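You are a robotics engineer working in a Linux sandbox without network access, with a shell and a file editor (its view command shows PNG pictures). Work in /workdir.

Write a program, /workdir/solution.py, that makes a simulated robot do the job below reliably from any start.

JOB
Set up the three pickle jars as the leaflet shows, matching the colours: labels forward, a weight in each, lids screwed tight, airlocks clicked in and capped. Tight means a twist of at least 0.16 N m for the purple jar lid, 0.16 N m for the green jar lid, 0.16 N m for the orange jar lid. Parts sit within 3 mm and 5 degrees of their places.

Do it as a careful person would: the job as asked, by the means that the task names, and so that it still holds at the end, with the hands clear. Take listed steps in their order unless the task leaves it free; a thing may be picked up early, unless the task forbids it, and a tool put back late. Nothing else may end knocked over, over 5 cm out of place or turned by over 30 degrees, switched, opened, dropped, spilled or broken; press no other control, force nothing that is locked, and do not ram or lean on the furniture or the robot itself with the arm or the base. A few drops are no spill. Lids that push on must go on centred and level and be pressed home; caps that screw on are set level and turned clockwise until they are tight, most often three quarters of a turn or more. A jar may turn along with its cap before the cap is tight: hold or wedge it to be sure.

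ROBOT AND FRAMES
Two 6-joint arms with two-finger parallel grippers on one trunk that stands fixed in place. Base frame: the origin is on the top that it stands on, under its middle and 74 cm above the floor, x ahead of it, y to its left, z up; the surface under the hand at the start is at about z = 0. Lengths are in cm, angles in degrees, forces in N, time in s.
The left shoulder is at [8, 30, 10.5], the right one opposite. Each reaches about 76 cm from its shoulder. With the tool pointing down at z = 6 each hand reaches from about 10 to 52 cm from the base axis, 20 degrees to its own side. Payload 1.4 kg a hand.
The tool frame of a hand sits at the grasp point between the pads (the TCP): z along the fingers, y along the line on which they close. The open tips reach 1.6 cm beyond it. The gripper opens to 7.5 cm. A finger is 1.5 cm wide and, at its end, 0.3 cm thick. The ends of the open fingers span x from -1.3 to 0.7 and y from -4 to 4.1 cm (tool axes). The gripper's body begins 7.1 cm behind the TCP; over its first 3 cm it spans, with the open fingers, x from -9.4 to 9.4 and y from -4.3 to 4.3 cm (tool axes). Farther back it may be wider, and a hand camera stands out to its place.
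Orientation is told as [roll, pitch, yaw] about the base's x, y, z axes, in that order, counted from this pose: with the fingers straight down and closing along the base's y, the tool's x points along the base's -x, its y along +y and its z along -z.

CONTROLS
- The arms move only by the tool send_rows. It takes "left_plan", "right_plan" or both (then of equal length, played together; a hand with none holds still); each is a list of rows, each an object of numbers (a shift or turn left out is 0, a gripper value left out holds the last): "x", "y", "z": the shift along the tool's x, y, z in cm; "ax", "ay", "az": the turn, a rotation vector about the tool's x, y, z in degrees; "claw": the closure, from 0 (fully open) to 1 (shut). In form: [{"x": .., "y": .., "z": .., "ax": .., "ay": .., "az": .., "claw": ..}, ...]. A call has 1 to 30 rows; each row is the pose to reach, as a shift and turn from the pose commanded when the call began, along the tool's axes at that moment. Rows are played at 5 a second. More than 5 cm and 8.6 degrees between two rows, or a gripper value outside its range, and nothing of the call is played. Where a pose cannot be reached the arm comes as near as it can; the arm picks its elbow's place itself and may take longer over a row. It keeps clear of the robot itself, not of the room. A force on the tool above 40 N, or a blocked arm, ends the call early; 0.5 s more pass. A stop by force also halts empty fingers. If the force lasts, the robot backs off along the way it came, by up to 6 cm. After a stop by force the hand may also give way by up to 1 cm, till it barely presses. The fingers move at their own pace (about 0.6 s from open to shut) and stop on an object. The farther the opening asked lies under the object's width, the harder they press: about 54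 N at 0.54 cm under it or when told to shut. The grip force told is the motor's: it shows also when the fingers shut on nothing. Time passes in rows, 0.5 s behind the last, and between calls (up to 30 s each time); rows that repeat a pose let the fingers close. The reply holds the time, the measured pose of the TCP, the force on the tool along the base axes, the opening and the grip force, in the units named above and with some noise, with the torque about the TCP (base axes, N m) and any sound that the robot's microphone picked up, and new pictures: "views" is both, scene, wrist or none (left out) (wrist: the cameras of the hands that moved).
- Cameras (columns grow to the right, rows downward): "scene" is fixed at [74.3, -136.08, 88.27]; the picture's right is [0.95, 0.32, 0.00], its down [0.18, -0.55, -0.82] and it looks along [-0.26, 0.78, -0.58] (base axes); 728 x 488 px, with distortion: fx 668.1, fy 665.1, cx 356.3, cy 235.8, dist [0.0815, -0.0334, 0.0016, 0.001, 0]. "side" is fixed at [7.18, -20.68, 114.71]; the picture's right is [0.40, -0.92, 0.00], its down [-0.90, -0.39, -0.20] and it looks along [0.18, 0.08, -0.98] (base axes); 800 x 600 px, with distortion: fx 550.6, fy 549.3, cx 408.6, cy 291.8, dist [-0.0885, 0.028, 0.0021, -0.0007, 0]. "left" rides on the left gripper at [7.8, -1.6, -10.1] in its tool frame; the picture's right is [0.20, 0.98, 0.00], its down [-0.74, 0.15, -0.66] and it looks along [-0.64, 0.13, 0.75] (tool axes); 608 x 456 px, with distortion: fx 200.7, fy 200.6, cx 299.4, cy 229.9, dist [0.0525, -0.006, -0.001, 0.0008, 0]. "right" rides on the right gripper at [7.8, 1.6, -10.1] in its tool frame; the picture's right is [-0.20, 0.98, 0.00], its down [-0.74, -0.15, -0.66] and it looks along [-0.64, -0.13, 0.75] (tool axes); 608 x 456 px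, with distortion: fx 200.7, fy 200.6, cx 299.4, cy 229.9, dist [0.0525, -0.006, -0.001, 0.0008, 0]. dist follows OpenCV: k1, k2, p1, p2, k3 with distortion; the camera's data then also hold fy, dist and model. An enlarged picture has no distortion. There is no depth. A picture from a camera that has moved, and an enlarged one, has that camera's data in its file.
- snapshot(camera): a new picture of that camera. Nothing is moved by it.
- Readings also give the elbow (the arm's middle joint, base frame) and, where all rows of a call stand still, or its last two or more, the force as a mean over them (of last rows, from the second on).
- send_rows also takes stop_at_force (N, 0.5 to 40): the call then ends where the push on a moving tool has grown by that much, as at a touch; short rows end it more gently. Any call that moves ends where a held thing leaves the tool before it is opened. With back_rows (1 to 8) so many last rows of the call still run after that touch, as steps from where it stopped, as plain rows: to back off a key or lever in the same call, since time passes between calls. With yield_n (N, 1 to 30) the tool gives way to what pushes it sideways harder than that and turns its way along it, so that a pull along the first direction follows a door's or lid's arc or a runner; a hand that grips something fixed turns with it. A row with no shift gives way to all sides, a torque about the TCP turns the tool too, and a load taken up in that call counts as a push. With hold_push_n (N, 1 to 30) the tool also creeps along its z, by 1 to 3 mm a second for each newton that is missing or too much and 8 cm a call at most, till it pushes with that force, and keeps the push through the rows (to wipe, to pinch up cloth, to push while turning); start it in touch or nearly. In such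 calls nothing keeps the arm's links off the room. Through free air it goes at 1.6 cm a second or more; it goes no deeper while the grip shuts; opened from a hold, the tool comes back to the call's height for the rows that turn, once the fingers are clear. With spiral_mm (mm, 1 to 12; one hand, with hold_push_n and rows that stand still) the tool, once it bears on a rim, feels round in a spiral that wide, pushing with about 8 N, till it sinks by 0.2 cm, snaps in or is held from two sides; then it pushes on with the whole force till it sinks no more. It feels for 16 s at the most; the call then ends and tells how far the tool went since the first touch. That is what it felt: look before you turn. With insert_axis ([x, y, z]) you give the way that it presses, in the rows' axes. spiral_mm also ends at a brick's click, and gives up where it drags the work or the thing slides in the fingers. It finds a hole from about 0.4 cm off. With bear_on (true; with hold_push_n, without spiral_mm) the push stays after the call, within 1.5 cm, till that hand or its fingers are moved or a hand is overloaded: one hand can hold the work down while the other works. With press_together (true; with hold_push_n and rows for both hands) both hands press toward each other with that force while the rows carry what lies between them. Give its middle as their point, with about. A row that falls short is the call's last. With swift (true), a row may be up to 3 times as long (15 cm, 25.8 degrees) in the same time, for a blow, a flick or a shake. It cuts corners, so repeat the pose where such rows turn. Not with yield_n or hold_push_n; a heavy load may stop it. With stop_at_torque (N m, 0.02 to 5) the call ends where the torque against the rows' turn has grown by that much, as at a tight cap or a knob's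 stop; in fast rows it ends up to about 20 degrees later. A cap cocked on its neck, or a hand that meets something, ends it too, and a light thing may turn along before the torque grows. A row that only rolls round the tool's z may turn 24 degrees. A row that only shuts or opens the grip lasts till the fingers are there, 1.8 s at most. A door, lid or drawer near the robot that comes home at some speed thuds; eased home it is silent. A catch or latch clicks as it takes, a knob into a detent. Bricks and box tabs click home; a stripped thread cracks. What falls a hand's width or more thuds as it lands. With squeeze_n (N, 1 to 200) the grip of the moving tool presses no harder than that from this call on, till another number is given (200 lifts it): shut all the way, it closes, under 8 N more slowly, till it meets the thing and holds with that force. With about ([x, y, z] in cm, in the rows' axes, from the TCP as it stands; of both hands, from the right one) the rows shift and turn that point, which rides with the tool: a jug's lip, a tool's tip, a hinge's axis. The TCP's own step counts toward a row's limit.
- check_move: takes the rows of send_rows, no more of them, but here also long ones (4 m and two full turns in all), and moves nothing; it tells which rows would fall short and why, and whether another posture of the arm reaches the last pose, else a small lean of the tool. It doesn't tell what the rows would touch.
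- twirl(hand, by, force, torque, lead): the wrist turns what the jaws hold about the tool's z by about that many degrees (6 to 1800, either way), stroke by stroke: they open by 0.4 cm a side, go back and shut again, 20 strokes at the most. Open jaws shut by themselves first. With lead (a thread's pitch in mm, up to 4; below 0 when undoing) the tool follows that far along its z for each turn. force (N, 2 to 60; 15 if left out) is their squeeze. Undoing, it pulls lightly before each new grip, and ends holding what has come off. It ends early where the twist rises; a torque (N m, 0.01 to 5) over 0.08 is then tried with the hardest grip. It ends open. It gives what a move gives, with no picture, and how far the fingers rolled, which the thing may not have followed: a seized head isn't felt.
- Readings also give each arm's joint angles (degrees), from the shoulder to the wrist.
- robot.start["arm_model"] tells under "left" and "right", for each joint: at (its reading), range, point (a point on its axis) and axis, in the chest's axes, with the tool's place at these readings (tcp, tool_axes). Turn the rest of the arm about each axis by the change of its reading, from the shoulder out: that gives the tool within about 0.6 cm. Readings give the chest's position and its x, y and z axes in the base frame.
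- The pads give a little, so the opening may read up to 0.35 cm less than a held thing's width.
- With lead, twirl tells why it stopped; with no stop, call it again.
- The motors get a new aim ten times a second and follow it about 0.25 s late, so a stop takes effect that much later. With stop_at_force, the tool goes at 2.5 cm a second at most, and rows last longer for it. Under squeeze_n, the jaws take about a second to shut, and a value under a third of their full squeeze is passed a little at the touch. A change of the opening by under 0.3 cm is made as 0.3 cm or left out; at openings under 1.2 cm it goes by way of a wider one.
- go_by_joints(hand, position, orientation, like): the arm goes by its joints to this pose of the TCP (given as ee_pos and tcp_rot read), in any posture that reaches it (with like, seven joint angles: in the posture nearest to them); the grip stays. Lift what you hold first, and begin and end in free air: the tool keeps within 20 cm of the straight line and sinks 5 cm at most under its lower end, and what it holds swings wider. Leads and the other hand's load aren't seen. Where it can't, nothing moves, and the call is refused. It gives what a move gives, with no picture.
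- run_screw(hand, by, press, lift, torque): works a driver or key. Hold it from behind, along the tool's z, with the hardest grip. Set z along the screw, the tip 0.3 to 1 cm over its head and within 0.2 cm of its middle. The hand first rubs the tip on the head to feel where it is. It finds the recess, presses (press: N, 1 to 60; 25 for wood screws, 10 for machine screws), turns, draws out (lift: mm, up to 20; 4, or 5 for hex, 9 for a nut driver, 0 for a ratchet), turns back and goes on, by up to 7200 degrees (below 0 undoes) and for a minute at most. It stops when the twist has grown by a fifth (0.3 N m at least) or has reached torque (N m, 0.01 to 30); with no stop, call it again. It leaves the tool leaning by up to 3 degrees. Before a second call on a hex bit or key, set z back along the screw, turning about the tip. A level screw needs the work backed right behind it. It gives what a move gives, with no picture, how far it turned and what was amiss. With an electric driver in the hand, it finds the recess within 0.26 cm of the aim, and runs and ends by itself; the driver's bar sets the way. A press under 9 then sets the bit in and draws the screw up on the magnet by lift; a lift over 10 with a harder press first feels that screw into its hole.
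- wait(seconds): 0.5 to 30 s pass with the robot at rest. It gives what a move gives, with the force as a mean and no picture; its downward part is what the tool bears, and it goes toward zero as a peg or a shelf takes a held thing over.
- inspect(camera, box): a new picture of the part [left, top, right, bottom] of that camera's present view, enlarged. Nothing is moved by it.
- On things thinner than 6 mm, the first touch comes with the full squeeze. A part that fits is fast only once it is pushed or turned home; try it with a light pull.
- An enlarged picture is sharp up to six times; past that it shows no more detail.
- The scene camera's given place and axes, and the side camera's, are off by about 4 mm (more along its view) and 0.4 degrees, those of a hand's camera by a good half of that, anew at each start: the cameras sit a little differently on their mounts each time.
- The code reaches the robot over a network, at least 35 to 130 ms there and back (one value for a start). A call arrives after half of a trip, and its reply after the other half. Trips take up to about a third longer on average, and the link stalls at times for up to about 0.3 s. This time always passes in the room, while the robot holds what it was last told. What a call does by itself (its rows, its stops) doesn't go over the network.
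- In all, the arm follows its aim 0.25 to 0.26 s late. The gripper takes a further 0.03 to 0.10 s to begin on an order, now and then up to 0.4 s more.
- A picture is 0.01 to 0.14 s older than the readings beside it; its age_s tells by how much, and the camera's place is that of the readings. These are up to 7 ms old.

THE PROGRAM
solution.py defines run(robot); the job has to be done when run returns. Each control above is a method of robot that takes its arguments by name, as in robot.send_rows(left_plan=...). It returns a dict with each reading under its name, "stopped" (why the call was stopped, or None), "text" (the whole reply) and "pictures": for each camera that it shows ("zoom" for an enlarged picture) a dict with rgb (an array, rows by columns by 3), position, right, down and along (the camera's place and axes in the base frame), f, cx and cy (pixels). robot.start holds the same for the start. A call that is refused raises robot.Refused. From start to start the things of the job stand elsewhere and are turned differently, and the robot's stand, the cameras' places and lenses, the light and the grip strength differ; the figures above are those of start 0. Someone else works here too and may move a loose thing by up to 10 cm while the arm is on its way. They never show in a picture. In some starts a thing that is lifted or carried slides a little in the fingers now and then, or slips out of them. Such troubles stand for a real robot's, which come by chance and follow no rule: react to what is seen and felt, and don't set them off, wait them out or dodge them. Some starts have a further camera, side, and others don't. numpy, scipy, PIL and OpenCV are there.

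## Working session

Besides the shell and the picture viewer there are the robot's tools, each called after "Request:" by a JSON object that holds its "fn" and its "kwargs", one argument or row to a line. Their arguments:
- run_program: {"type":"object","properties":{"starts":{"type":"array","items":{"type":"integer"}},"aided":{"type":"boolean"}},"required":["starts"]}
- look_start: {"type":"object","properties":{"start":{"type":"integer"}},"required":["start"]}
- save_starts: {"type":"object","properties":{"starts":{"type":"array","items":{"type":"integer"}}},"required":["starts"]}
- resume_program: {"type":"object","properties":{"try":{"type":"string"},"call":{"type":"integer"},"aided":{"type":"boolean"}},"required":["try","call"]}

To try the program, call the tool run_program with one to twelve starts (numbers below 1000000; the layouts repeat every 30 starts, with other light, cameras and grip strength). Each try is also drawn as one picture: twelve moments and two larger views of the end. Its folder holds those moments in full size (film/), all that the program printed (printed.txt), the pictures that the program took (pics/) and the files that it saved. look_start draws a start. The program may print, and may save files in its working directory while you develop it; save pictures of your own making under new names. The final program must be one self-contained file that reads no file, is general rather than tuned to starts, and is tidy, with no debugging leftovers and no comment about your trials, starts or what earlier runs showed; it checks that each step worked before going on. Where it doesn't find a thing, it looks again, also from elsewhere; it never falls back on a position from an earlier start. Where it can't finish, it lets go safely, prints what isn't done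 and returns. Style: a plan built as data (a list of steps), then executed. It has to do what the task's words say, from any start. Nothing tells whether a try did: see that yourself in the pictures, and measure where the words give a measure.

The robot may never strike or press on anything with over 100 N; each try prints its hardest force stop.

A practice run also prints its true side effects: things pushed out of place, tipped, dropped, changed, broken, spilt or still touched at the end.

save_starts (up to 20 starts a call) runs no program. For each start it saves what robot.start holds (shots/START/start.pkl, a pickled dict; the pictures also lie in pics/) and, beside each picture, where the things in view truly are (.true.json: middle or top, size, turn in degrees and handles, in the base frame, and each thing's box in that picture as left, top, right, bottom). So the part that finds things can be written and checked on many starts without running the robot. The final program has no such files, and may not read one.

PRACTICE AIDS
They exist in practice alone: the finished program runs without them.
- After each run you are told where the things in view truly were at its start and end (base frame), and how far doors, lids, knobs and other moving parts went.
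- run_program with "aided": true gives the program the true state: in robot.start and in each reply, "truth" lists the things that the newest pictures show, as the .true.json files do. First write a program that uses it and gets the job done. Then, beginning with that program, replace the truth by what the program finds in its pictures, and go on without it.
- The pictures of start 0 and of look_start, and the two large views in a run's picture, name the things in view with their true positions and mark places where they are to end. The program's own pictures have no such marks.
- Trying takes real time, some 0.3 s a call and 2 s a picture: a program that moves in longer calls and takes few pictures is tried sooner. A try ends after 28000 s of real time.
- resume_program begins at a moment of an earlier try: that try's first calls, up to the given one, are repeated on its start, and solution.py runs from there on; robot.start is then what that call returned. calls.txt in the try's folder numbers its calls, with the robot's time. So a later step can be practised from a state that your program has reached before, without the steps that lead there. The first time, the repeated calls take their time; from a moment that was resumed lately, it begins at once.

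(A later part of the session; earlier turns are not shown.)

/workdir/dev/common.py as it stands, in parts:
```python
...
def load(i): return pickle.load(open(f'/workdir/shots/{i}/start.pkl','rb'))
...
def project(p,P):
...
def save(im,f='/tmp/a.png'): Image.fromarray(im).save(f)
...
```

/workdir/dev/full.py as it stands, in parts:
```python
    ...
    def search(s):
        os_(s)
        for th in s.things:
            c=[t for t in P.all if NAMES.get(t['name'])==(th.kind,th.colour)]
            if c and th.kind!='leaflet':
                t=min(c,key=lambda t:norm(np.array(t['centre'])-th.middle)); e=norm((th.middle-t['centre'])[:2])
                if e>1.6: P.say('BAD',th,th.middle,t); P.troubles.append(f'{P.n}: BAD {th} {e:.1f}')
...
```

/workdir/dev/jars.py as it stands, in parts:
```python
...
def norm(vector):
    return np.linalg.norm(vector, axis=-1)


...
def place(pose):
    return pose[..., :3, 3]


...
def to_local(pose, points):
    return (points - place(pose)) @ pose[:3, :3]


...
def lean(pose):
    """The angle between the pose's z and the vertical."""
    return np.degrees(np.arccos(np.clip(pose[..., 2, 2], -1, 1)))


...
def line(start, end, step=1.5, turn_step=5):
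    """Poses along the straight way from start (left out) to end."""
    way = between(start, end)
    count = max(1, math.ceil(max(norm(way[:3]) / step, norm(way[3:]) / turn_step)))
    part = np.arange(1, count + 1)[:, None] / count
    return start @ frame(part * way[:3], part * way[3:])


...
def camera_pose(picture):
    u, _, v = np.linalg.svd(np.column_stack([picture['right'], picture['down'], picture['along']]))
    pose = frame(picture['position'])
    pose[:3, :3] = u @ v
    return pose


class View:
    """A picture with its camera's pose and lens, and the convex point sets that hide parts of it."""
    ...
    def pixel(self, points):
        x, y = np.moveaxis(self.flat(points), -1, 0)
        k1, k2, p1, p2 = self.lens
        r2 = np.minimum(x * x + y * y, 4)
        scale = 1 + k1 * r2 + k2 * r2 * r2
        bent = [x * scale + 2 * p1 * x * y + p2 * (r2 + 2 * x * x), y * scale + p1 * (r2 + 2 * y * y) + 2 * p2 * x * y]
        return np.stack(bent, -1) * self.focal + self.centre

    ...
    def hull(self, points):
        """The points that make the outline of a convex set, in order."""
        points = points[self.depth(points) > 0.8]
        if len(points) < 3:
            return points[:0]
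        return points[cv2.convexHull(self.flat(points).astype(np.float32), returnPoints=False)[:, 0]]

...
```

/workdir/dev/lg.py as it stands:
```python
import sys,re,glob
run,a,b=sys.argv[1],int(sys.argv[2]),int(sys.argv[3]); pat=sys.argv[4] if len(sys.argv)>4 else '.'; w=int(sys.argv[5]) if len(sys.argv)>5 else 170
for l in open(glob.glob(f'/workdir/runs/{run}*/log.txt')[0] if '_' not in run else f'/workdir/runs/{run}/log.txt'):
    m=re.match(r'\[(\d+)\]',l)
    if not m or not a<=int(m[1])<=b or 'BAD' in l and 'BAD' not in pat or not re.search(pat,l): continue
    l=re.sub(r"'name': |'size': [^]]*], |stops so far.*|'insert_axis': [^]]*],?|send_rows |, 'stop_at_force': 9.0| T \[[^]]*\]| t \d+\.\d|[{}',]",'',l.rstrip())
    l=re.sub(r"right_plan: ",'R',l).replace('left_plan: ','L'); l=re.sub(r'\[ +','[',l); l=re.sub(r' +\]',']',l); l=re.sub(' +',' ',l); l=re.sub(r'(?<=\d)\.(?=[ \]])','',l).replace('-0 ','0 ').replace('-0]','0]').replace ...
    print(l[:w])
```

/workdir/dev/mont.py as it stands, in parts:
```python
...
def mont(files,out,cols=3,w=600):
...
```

View /workdir/runs/036_start73/pics/000_scene.png

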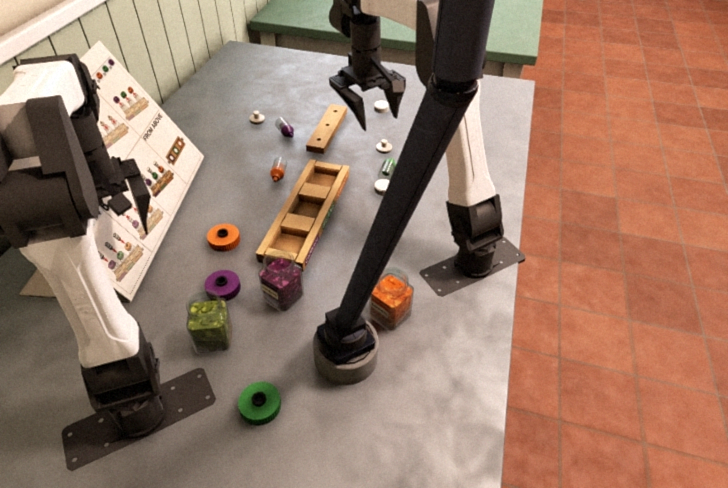

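```bash
cd /workdir/dev; cat common.py | head -40; cat mont.py; python - <<'E'
import json,glob
for s in range(30):
    f=glob.glob(f'/workdir/shots/{s}/pics/*scene.json')[0]; j=json.load(open(f)); print(s,j['position'],end=' | ')
E
python mont.py /tmp/m.jpg 3 600 ../runs/036_start73/fits/0251_measure_cap.jpg ../runs/036_start73/fits/0277_measure_weight.jpg ../runs/036_start73/fits/0325_identify_weight.jpg ../runs/036_start73/fits/0298_identify_weight.jpg ../runs/036_start73/fits/0046_identify_weight.jpg ../runs/036_start73/fits/0327_measure_cap.jpg
```

```text
import pickle, json, numpy as np, glob, cv2
def load(i): return pickle.load(open(f'/workdir/shots/{i}/start.pkl','rb'))
def truth(i):
    th={}
    for f in glob.glob(f'/workdir/shots/{i}/pics/*.true.json'):
        for t in json.load(open(f))['things']:
            th[(t['name'],tuple(t['centre']))]=t
    return list(th.values())
def project(p,P):
    P=np.asarray(P,float); d=P-np.asarray(p['position'])
    x=d@np.asarray(p['right']); y=d@np.asarray(p['down']); z=d@np.asarray(p['along'])
    x=x/z;y=y/z
    if 'dist' in p:
        k1,k2,p1,p2,k3=p['dist']; r2=x*x+y*y
        g=1+k1*r2+k2*r2*r2+k3*r2**3
        x,y=x*g+2*p1*x*y+p2*(r2+2*x*x), y*g+p1*(r2+2*y*y)+2*p2*x*y
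    return np.stack([p['f']*x+p['cx'],p.get('fy',p['f'])*y+p['cy']],-1)
def topdown(p,z=0,x0=-15,x1=95,y0=-85,y1=45,res=5):
    xs=np.arange(x1,x0,-1/res); ys=np.arange(y1,y0,-1/res)
    X,Y=np.meshgrid(xs,ys,indexing='ij')
    uv=project(p,np.stack([X,Y,np.full_like(X,z)],-1)).astype(np.float32)
    return cv2.remap(p['rgb'],uv[...,0],uv[...,1],cv2.INTER_CUBIC)
from PIL import Image
def P(run,name): return pickle.load(open(f'/workdir/runs/{run}/{name}.pkl','rb'))
def plane_view(p,origin,ax,ay,xr,yr,res=20,grid=1.0):
    origin,ax,ay=map(np.asarray,(origin,ax,ay))
    xs=np.arange(xr[0],xr[1],1/res); ys=np.arange(yr[1],yr[0],-1/res)
    Xg,Yg=np.meshgrid(xs,ys)
    uv=project(p,origin+Xg[...,None]*ax+Yg[...,None]*ay).astype(np.float32)
    im=cv2.remap(p['rgb'],uv[...,0],uv[...,1],cv2.INTER_CUBIC).copy()
    if grid:
        ov=im.copy()
        for x in np.arange(np.ceil(xr[0]),xr[1],grid):
            u=int(round((x-xr[0])*res)); cv2.line(ov,(u,0),(u,im.shape[0]),(255,0,0) if x%5==0 else (0,160,255),1)
            if x%2==0: cv2.putText(im,'%g'%x,(u+2,12),0,0.4,(255,255,0),1); cv2.putText(ov,'%g'%x,(u+2,12),0,0.4,(255,255,0),1)
        for y in np.arange(np.ceil(yr[0]),yr[1],grid):
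            v=int(round((yr[1]-y)*res)); cv2.line(ov,(0,v),(im.shape[1],v),(255,0,0) if y%5==0 else (0,160,255),1)
            if y%2==0: cv2.putText(im,'%g'%y,(2,v-2),0,0.4,(255,255,0),1); cv2.putText(ov,'%g'%y,(2,v-2),0,0.4,(255,255,0),1)
        im=cv2.addWeighted(im,0.6,ov,0.4,0)
    return im
import sys
from PIL import Image, ImageDraw
def mont(files,out,cols=3,w=600):
    ims=[Image.open(f).convert('RGB') for f in files]
    h=max(int(i.height*w/i.width) for i in ims)
    rows=(len(ims)+cols-1)//cols
    W=Image.new('RGB',(cols*w,rows*h))
    for j,(i,f) in enumerate(zip(ims,files)):
        i=i.resize((w,int(i.height*w/i.width)),Image.LANCZOS)
        ImageDraw.Draw(i).text((3,3),f.split('/')[-1],fill=(255,255,0))
        W.paste(i,((j%cols)*w,(j//cols)*h))
    W.save(out)
if __name__=='__main__': mont(sys.argv[4:],sys.argv[1],int(sys.argv[2]),int(sys.argv[3]))
0 [74.3, -136.08, 88.27] | 1 [-55.4, -22.46, 121.03] | 2 [68.45, -99.46, 67.47] | 3 [76.73, -95.1, 92.89] | 4 [50.26, -99.72, 67.56] | 5 [33.09, -96.03, 71.38] | 6 [124.38, -65.21, 107.29] | 7 [-10.34, 36.78, 92.83] | 8 [61.02, 32.52, 93.34] | 9 [125.98, -97.46, 145.96] | 10 [53.81, -140.16, 89.6] | 11 [99.66, 20.69, 89.38] | 12 [51.25, -130.92, 91.16] | 13 [-53.04, -12.51, 71.06] | 14 [18.19, 46.26, 96.16] | 15 [-43.23, -4.88, 65.04] | 16 [58.44, -94.22, 93.83] | 17 [-50.08, -12.85, 66.44] | 18 [115.08, -44.17, 79.35] | 19 [59.49, -68.07, 84.45] | 20 [43.77, -131.22, 80.06] | 21 [67.17, -135.24, 95.03] | 22 [74.98, -73.56, 92.74] | 23 [56.18, -75.49, 92.64] | 24 [86.82, -86.73, 84.83] | 25 [87.68, -159.85, 106.66] | 26 [7.66, 45.59, 91.38] | 27 [-27.7, 46.62, 68.81] | 28 [-53.22, -28.78, 115.87] | 29 [40.04, -98.3, 73.79] | 
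```

View /tmp/m.jpg

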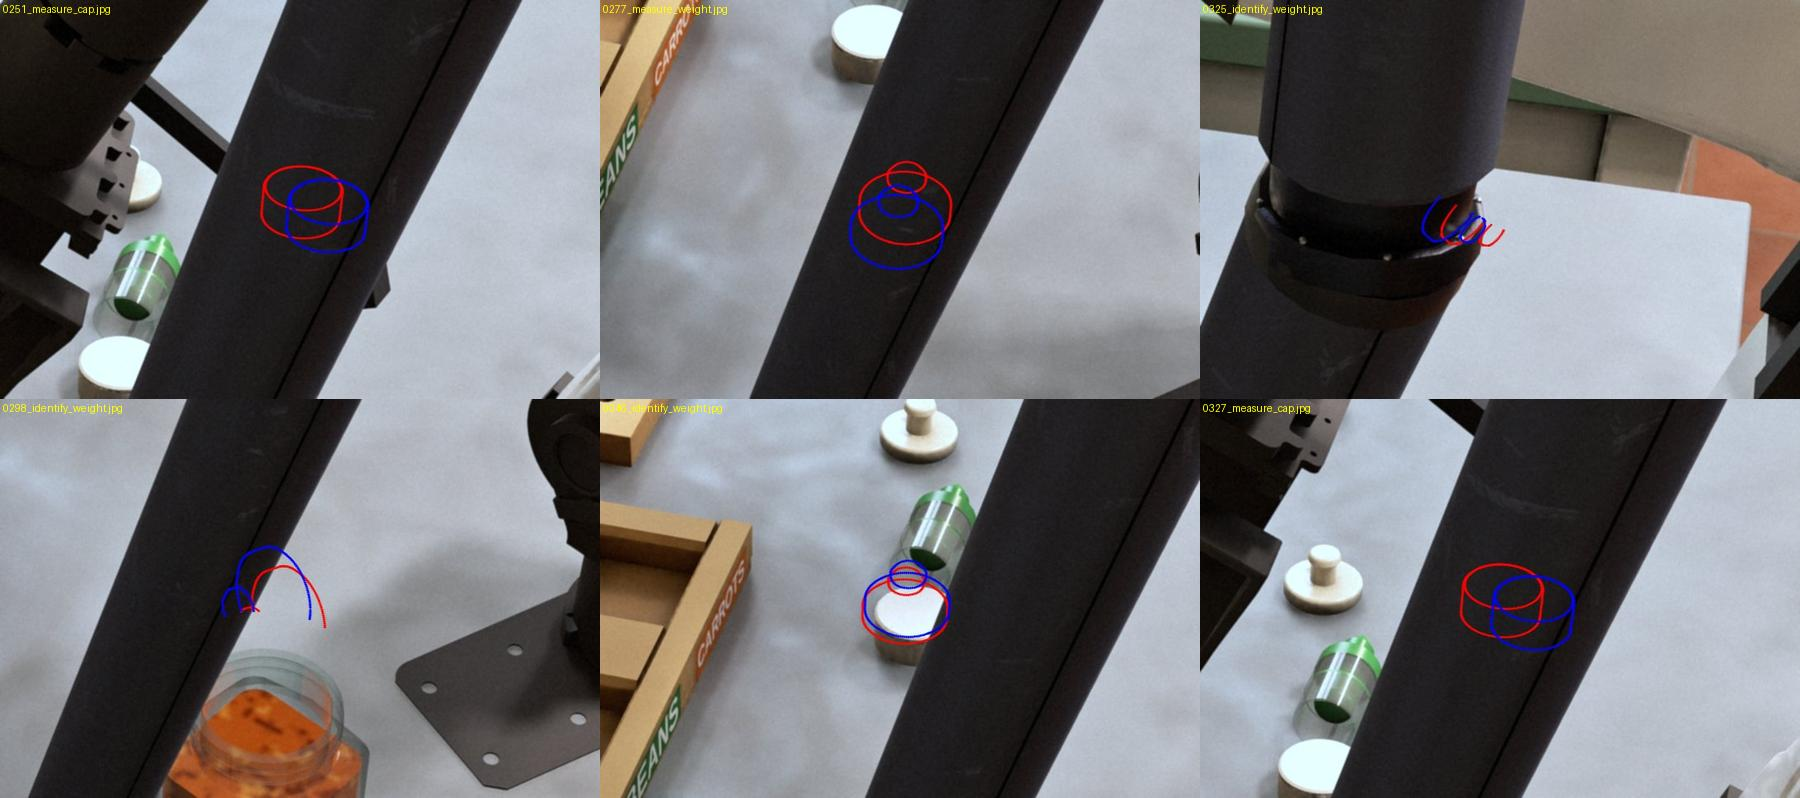

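```bash
cd /workdir/dev && cat > pole.py <<'E'
from common import *
import sys
from PIL import ImageDraw
fs=[]
for s in map(int,sys.argv[1:]):
    st=load(s); p=st['pictures']['scene']; im=Image.fromarray(p['rgb']); d=ImageDraw.Draw(im)
    uv=project(p,[[0,0,z] for z in range(0,60,2)]); d.line([tuple(x) for x in uv],fill=(255,255,0),width=1)
    sd=st['pictures'].get('side'); d.text((3,15),str(np.round(p['position']))+' side '+(str(np.round(sd['position'])) if sd else '-'),fill=(0,255,255))
    im.save(f'/tmp/p{s}.png'); fs.append(f'/tmp/p{s}.png')
from mont import mont; mont(fs,'/tmp/m.jpg',3,620)
E
python pole.py 1 13 15 17 27 28 7 26 0
```

```text
(no output)
```

View /tmp/m.jpg

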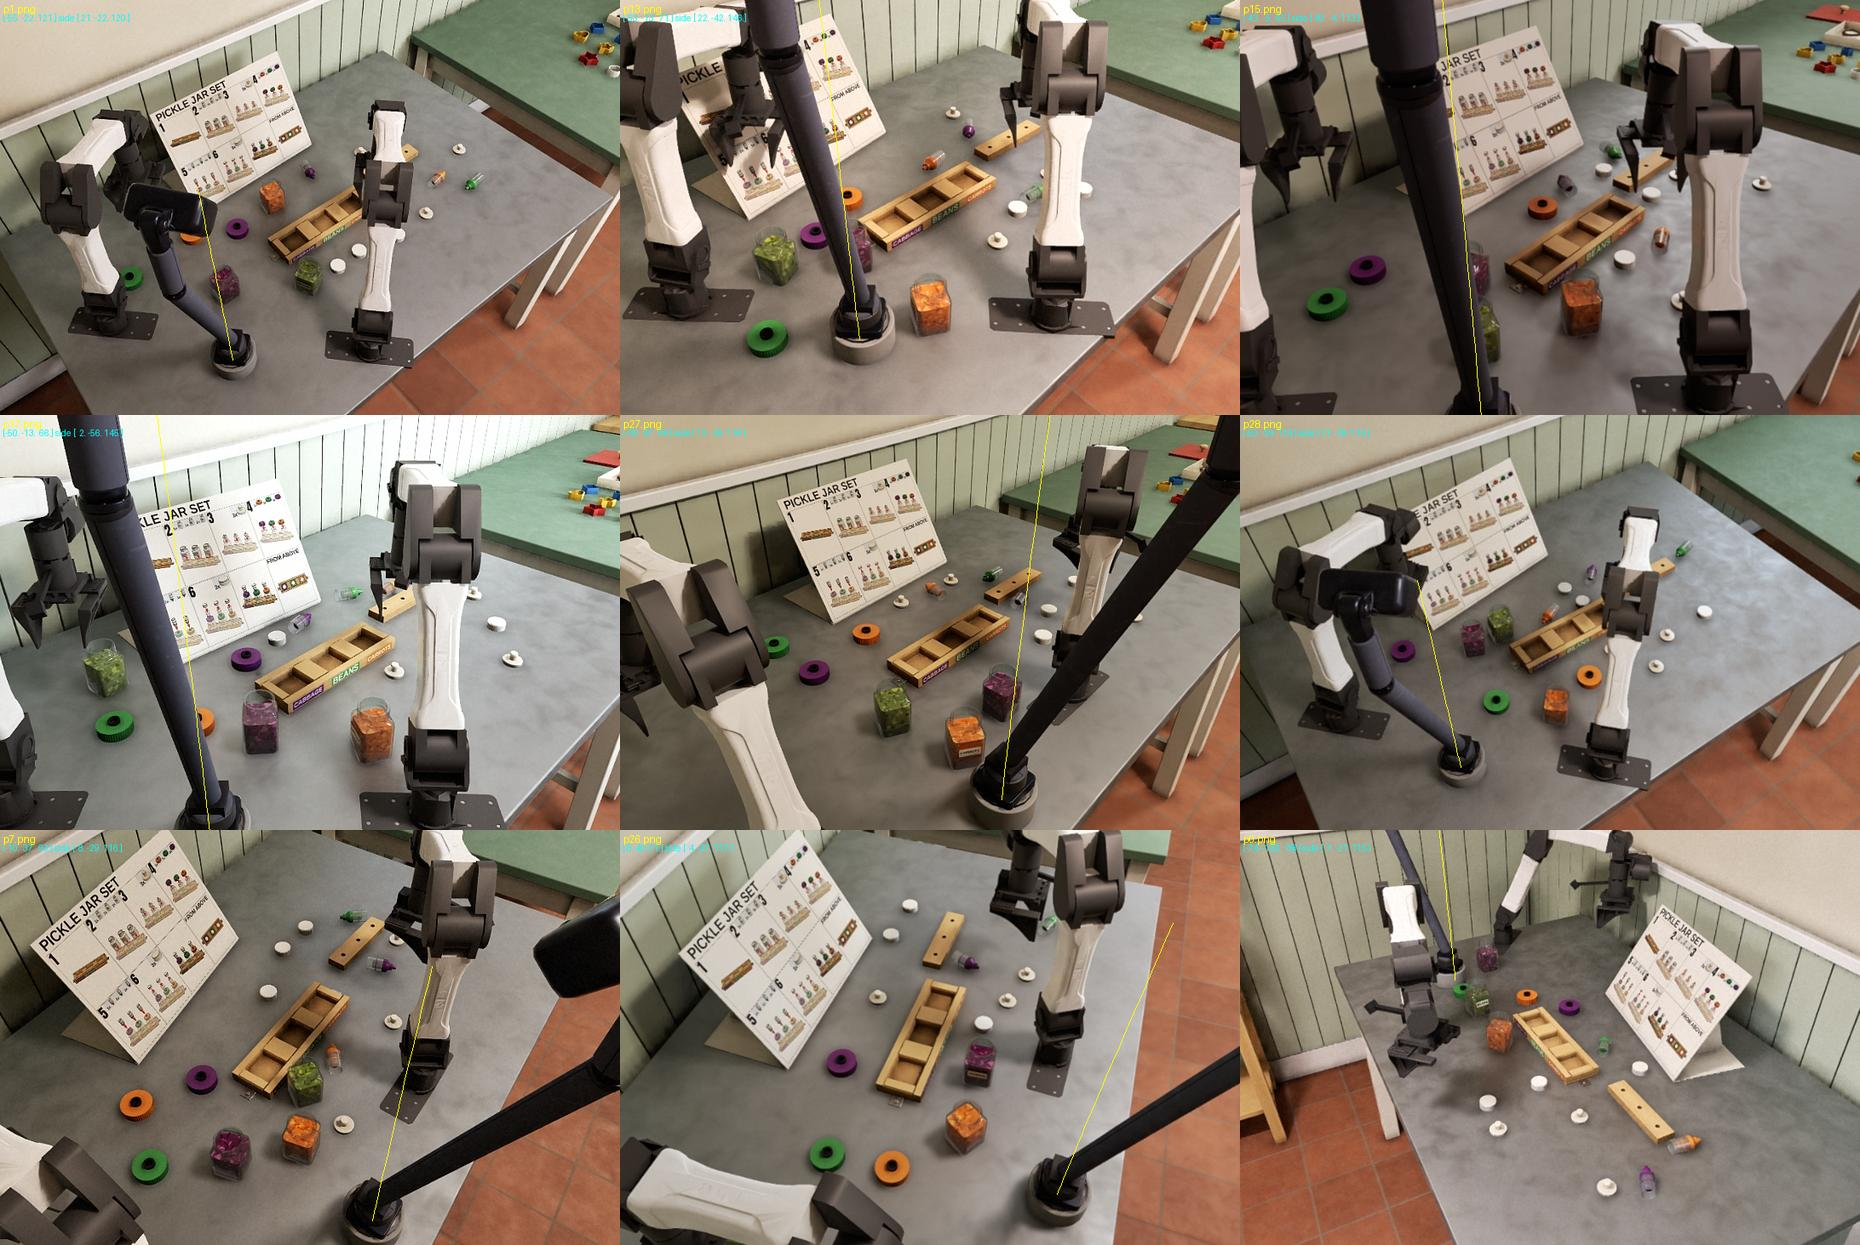

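```bash
cd /workdir/dev && cat > pole2.py <<'E'
from common import *
from scipy.optimize import least_squares
k=728/620
def tri(obs):
    ps={s:load(s)['pictures']['scene'] for s in obs}
    r=least_squares(lambda P:np.concatenate([project(ps[s],P)-np.array(o)*k for s,o in obs.items()]),[-10,0,40]); print(r.x.round(1),r.fun.round(0))
tri({13:(165,62),15:(170,88),17:(108,88),27:(598,63),1:(175,283),28:(145,275)})
tri({1:(168,207),28:(128,177),7:(600,135)})
tri({1:(153,235),28:(122,205)})
tri({13:(236,296),27:(386,358),7:(377,375),1:(228,343),28:(218,333)})
E
python pole2.py; cat > pole.py <<'E'
from common import *
import sys
sys.path.insert(0,'/workdir/dev')
from jars import *
fs=[]
M=eval(sys.argv[1])
for s in map(int,sys.argv[2:]):
    st=load(s); p=st['pictures']['scene']; im=p['rgb'].copy(); v=View(p,camera_pose(p),np.ones(3))
    for sc in M:
        h=v.hull(sc)
        if len(h)>2: cv2.polylines(im,[np.clip(v.pixel(h),-9999,9999).round().astype(np.int32)],True,(255,255,0),1)
    Image.fromarray(im).save(f'/tmp/p{s}.png'); fs.append(f'/tmp/p{s}.png')
from mont import mont; mont(fs,'/tmp/m.jpg',3,620)
E
```

```text
[-15.7  -0.1  54.1] [-8. -3.  9. -1. -2. -1. -3.  5. -0. 10. -3. -4.]
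[-11.2   1.   65.4] [-9.  6. -0. 10. -5. -9.]
[-12.1   2.2  62.2] [ 1. -3. -1.  3.]
[0.1 0.4 8.1] [ -3.  11.  -3. -10.  -2.  -3.  -0.   0.  -3.   1.]
```

```bash
cd /workdir/dev && python pole.py "[rings((4.8,0),(4.8,5),(3.6,9)),np.vstack([rings((2.2,6)),rings((2.8,55))-16*X]),np.vstack([rings((3,53))-16*X,grid((-16,-8),(-8,8),(62,69))])]" 1 13 15 17 27 28 7 26 14
```

```text
(no output)
```

View /tmp/m.jpg

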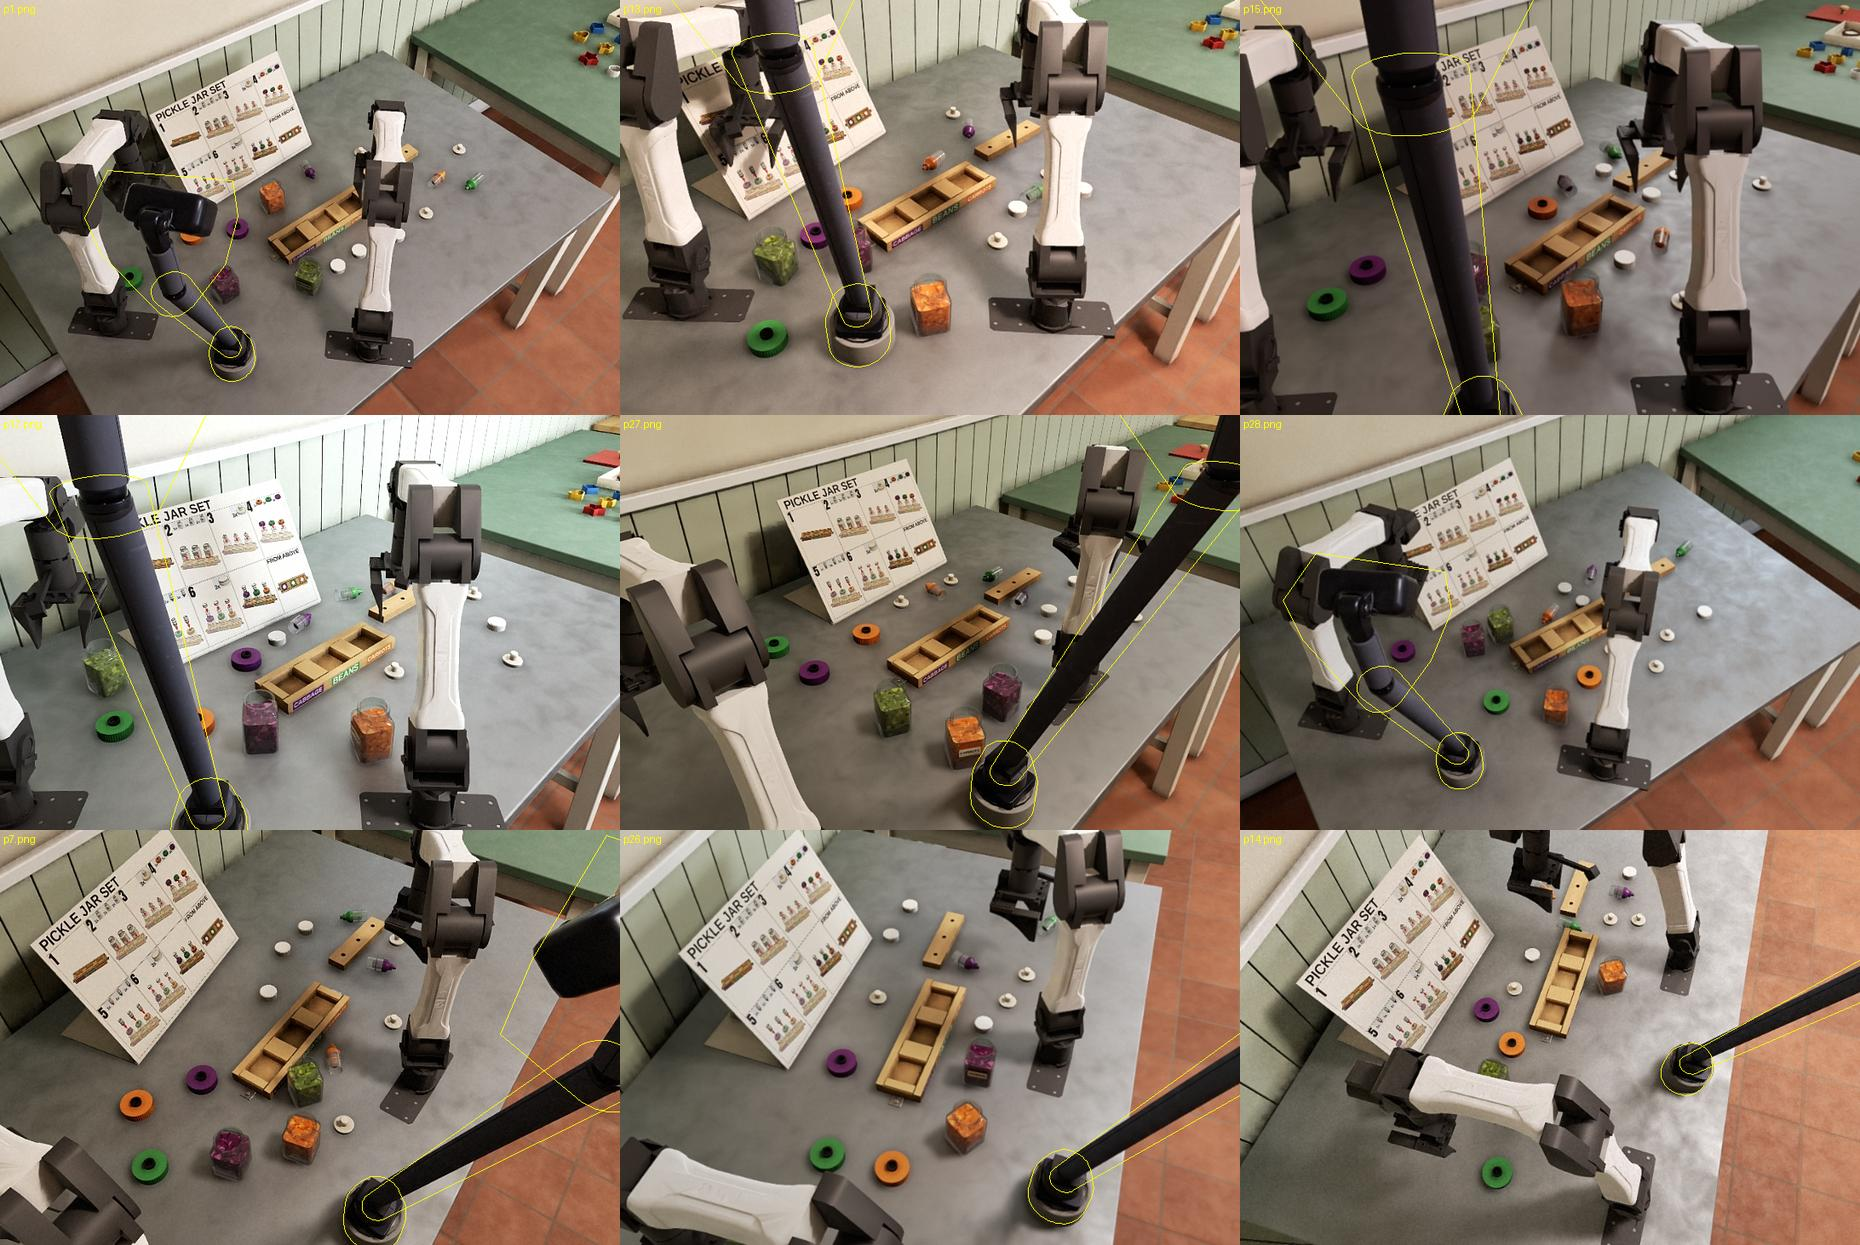

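```bash
cd /workdir/dev && python lg.py 036_start70 660 760 '==|!!|~|SINK|  measure|sight_rack' 200 | cut -c1-200 | head -50; python mont.py /tmp/m.jpg 3 620 ../runs/036_start70/fits/0694_measure_lid.jpg ../runs/036_start70/fits/0712_measure_lid.jpg ../runs/036_start70/fits/0742_measure_lid.jpg
```

```text
[668] ~ jar of cabbage [33.2 -9.2 5.5] -> [33.3 -9.2 5.5] yaw -45.0 -44.0 tilt 0
[668] ~ purple jar lid [33.2 -9.2 10.8] -> [33.3 -9.2 10.0] yaw -4.0 -4.0 tilt 0
[668] sight_rack rack ok q 0.68 vis 0.20 moved [-0.1 0.1 0 0.1 0.1 0] at [40.36 -16.25 1.23] lean 0.2 right
[669] m purple lid ok q 0.59 vis 1.00 moved [0 0 0 -0.9 -0.5 0] at [33.3 -9.24 9.97] lean 1.0 err [0 -0.04 -0.03] tilt 0 yaw -4.0 -45 right
[669] == click_airlock orange
[669] == put_in airlock orange
[670] == pick orange airlock@[59.26 -38.23 1.54] Move(right cost 4.9 final to [47.45 -23.4 11.7] tilts [15.75 75])
[674] m orange airlock ok q 0.53 vis 1.00 moved [-0.2 0 0.2 0.5 0.4 1.7] at [59.16 -38.03 1.35] lean 89.3 err [0.16 0.17 -0.15] tilt 90 yaw 111.0 111 right
[676] m orange airlock ok q 0.51 vis 1.00 moved [-0.2 0 0 0 -0.1 -3.7] at [59.17 -38 1.38] lean 89.4 err [0.17 0.2 -0.12] tilt 90 yaw 111.0 111 right
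[682] held orange airlock ok q 0.33 vis 0.76 moved [0 0.1 0 -0.2 -1.2 0] at [59.43 -37.95 4.04] lean 90.4 err [0.13 0.05 -0.06] tilt 90 yaw 21.0 111 right
[685] held orange airlock ok q 0.42 vis 0.76 moved [-0.1 0 0.1 0.2 0.3 0] at [47.53 -23.39 16.71] lean 0.5 err [0.13 0.01 0.01] tilt 1 yaw -149.0 147 right
[686] sight_rack rack NO q 0.00 vis 0.00 moved [0 0 0 0 0 0] at [40.36 -16.35 1.2] lean 0.0 right
[687] m orange lid NO q 0.23 vis 0.91 moved [0.4 0.8 -0.6 -2.8 4.7 0] at [48.37 -23.13 9.38] lean 5.4 err [0.97 0.17 -0.62] tilt 0 yaw -129.0 -45 right
[692] held orange airlock ok q 0.43 vis 0.76 moved [0 0 0 0.1 0 0] at [47.41 -23.4 15.07] lean 0.1 err [0.11 -0.2 -0.03] tilt 0 yaw -149.0 3 right
[693] sight_rack rack NO q 0.00 vis 0.00 moved [0 0 0 0 0 0] at [40.36 -16.35 1.2] lean 0.0 right
[694] m orange lid ok q 0.54 vis 1.00 moved [0.5 0.4 -0.2 -0.3 1.4 0] at [48.09 -23.43 9.8] lean 1.4 err [0.69 -0.13 -0.2] tilt 0 yaw -129.0 -45 right
[698] held orange airlock ok q 0.42 vis 0.76 moved [0 0 0 0.1 0 0] at [48.04 -23.38 14.94] lean 0.1 err [0.14 -0.08 -0.06] tilt 0 yaw -149.0 142 right
[707] SINK orange airlock False [0.24 0.09 0.68]
[710] ~ pickle weight [47.4 -23.3 8.4] -> [47.1 -23.4 8.5] yaw -43.0 -42.0 tilt 1
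[710] ~ jar of carrots [47.4 -23.3 5.5] -> [47.2 -23.4 5.6] yaw -46.0 -45.0 tilt 1
[710] ~ orange jar lid [47.4 -23.3 10.0] -> [47.1 -23.4 10.1] yaw -129.0 -128.0 tilt 1
[710] held orange airlock ok q 0.36 vis 0.76 moved [0 0 0 0 0 0] at [47.35 -23.43 13.91] lean 3.6 err [0.15 -0.03 -0.09] tilt 4 yaw -149.0 6 right
[711] sight_rack rack NO q 0.00 vis 0.00 moved [0 0 0 0 0 0] at [40.36 -16.35 1.2] lean 0.0 right
[712] m orange lid ok q 0.60 vis 0.93 moved [0.2 0.2 -0.2 0 1.4 0] at [47.79 -23.39 9.8] lean 1.4 err [0.69 0.01 -0.3] tilt 1 yaw -128.0 -45 right
[715] ~ pickle weight [47.1 -23.4 8.5] -> [47.2 -23.3 8.4] yaw -42.0 -42.0 tilt 0
[715] ~ jar of carrots [47.2 -23.4 5.6] -> [47.3 -23.3 5.5] yaw -45.0 -45.0 tilt 0
[715] ~ orange jar lid [47.1 -23.4 10.1] -> [47.3 -23.3 10.0] yaw -128.0 -128.0 tilt 0
[715] held orange airlock ok q 0.42 vis 0.76 moved [0 0 0 0.1 0 0.1] at [47.71 -23.38 14.88] lean 0.3 err [0.11 -0.08 -0.02] tilt 0 yaw -149.0 98 right
[716] sight_rack rack NO q 0.00 vis 0.00 moved [0 0 0 0 0 0] at [40.36 -16.35 1.2] lean 0.0 right
[717] m orange lid ok q 0.60 vis 1.00 moved [0.3 0.4 -0.2 -1 1.8 0] at [47.93 -23.34 9.81] lean 2.1 err [0.63 -0.04 -0.19] tilt 0 yaw -128.0 -45 right
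[721] held orange airlock ok q 0.42 vis 0.76 moved [0 0 0 0 -0.1 0] at [47.81 -23.24 14.99] lean 0.1 err [0.11 -0.04 -0.01] tilt 0 yaw -149.0 115 right
[731] SINK orange airlock False [0.28 0.07 0.67]
[734] ~ pickle weight [47.2 -23.3 8.4] -> [47.0 -23.3 8.5] yaw -42.0 -42.0 tilt 2
[734] ~ jar of carrots [47.3 -23.3 5.5] -> [47.2 -23.3 5.6] yaw -45.0 -45.0 tilt 2
[734] ~ orange jar lid [47.3 -23.3 10.0] -> [47.0 -23.3 10.1] yaw -128.0 -128.0 tilt 2
[734] held orange airlock ok q 0.38 vis 0.76 moved [0 0 0 -0.1 -0.2 0.2] at [47.21 -23.28 14.13] lean 3.6 err [0.11 0.02 -0.07] tilt 4 yaw -149.0 8 right
[735] sight_rack rack NO q 0.00 vis 0.00 moved [0 0 0 0 0 0] at [40.36 -16.35 1.2] lean 0.0 right
[736] m orange lid ok q 0.51 vis 1.00 moved [-0.2 0.1 -0.2 -1.9 1.7 0] at [47.46 -23.18 9.79] lean 2.5 err [0.46 0.12 -0.31] tilt 2 yaw -128.0 -45 right
[740] ~ pickle weight [47.0 -23.3 8.5] -> [47.2 -23.3 8.4] yaw -42.0 -42.0 tilt 0
[740] ~ jar of carrots [47.2 -23.3 5.6] -> [47.3 -23.3 5.5] yaw -45.0 -45.0 tilt 0
[740] ~ orange jar lid [47.0 -23.3 10.1] -> [47.3 -23.3 10.0] yaw -128.0 -128.0 tilt 0
[740] held orange airlock ok q 0.43 vis 0.76 moved [0 0 0.1 0.1 0.4 0.1] at [47.62 -23.07 14.96] lean 0.5 err [0.12 0.03 -0.04] tilt 0 yaw -149.0 -176 right
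[741] sight_rack rack NO q 0.00 vis 0.00 moved [0 0 0 0 0 0] at [40.36 -16.35 1.2] lean 0.0 right
[742] m orange lid ok q 0.60 vis 1.00 moved [0.3 0.6 -0.3 -0.3 2.4 0] at [48.1 -23.19 9.73] lean 2.4 err [0.8 0.11 -0.27] tilt 0 yaw -128.0 -45 right
[745] held orange airlock ok q 0.43 vis 0.76 moved [0.1 0 0 0 0.1 0] at [48.24 -23.18 14.79] lean 0.1 err [0.14 -0.18 -0.01] tilt 0 yaw -149.0 124 right
[754] SINK orange airlock True [0.22 -0.02 0.37]
[759] ~ pickle weight [47.2 -23.3 8.4] -> [47.1 -23.3 8.4] yaw -42.0 -42.0 tilt 0
[759] ~ orange airlock [48.1 -23.0 14.8] -> [42.7 -77.4 -72.5] yaw -149.0 -47.0 tilt 90
[759] m orange airlock NO q 0.11 vis 1.00 moved [0.2 0.4 0 -0.3 0 0] at [47.86 -23.27 13.76] lean 0.3 err [5.16 54.13 86.26] tilt 90 yaw -47.0 46 right
```

View /tmp/m.jpg

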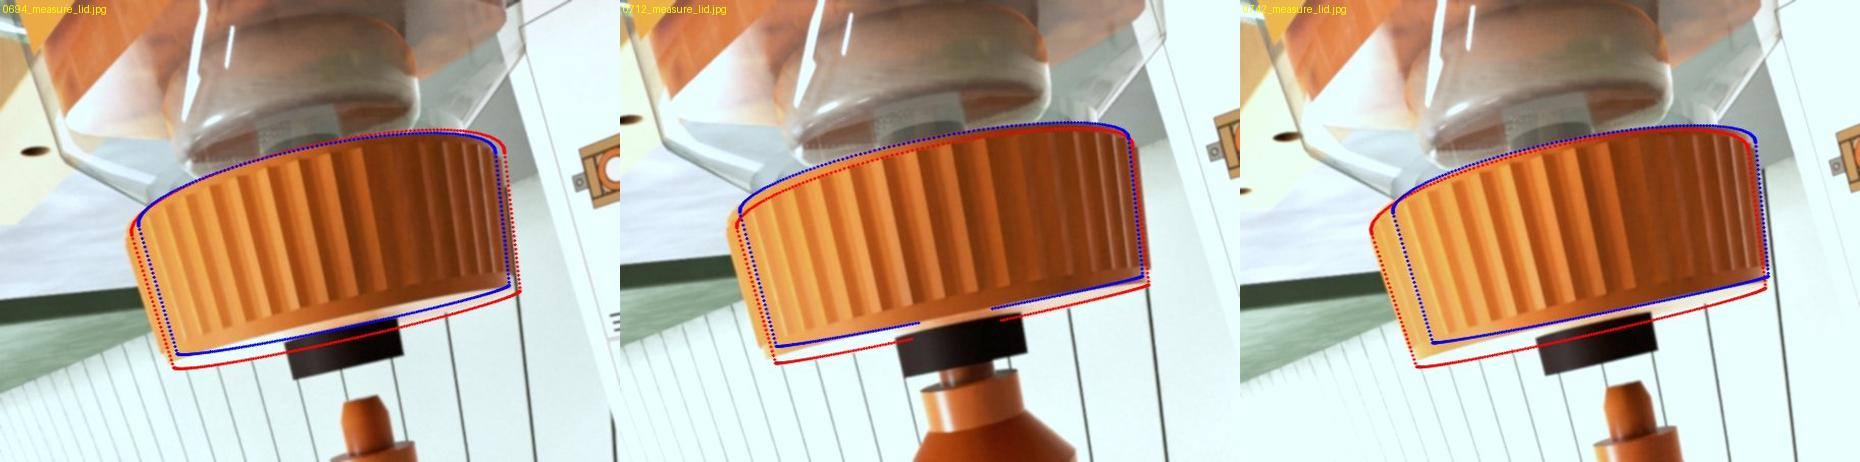

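```bash
cd /workdir/dev && cat > aimstat.py <<'E'
import re,glob,sys,numpy as np,pickle
from full import *
np.set_printoptions(precision=2,suppress=True,linewidth=200)
cases=[]
for run in sorted(glob.glob('/workdir/runs/03[1-9]_start*')+glob.glob('/workdir/runs/029_start*')+glob.glob('/workdir/runs/04*_start*')):
    try: L=open(run+'/log.txt').read().split('\n')
    except: continue
    step=None; held=None
    for l in L:
        m=re.match(r'\[(\d+)\] == put_in (\w+) (\w+)',l)
        if m: step=m[2]; held=None
        if '== pick' in l: held=None
        e=re.search(r'err \[([^]]*)\]',l)
        if 'measure_held' in l and ' ok ' in l and e: held=np.array(e[1].split(),float)
        m=re.match(r'\[(\d+)\]   measure (\w+) lid',l)
        if m and step in('airlock','cap') and held is not None and e:
            f=f'{run}/fits/{int(m[1]):04d}_measure_lid.pkl'
            cases.append((f,step,held))
pickle.dump(cases,open('/tmp/aimcases.pkl','wb')); print(len(cases))
rows=[]
for f,step,held in cases:
    v,th,start,fi,t=pickle.load(open(f,'rb'))
    if t is None: continue
    true=np.array(t['centre'])+held-1.2*Z
    eye=to_local(start,place(v.pose))
    rows.append((step=='cap',eye[2],fi.quality,fi.in_sight,norm((place(fi.pose)-true)[:2]),norm((place(start)-true)[:2]),(place(fi.pose)-true)[2],lean(fi.pose)))
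R=np.array(rows)
for cap in (0,1):
  for lo,hi in((-9,3),(3,8),(8,14),(14,40)):
    s=R[(R[:,0]==cap)&(R[:,1]>=lo)&(R[:,1]<hi)]
    if len(s): print('cap' if cap else 'airlock','eye z',lo,hi,len(s),'q',np.percentile(s[:,2],(10,50)),'fit err',np.percentile(s[:,4],(50,90,100)),'cal err',np.percentile(s[:,5],(50,90,100)))
E
OMP_NUM_THREADS=1 python aimstat.py
```

```text
244
airlock eye z -9 3 27 q [0.48 0.6 ] fit err [0.26 0.75 1.04] cal err [0.21 0.3  0.37]
airlock eye z 3 8 73 q [0.38 0.55] fit err [0.07 0.13 0.76] cal err [0.24 0.37 0.44]
airlock eye z 14 40 28 q [0.38 0.58] fit err [0.23 0.41 0.6 ] cal err [0.16 0.23 0.3 ]
cap eye z 8 14 8 q [0.62 0.65] fit err [0.08 0.17 0.23] cal err [0.1  0.31 0.33]
cap eye z 14 40 108 q [0.52 0.62] fit err [0.09 0.16 0.58] cal err [0.13 0.25 0.41]
```

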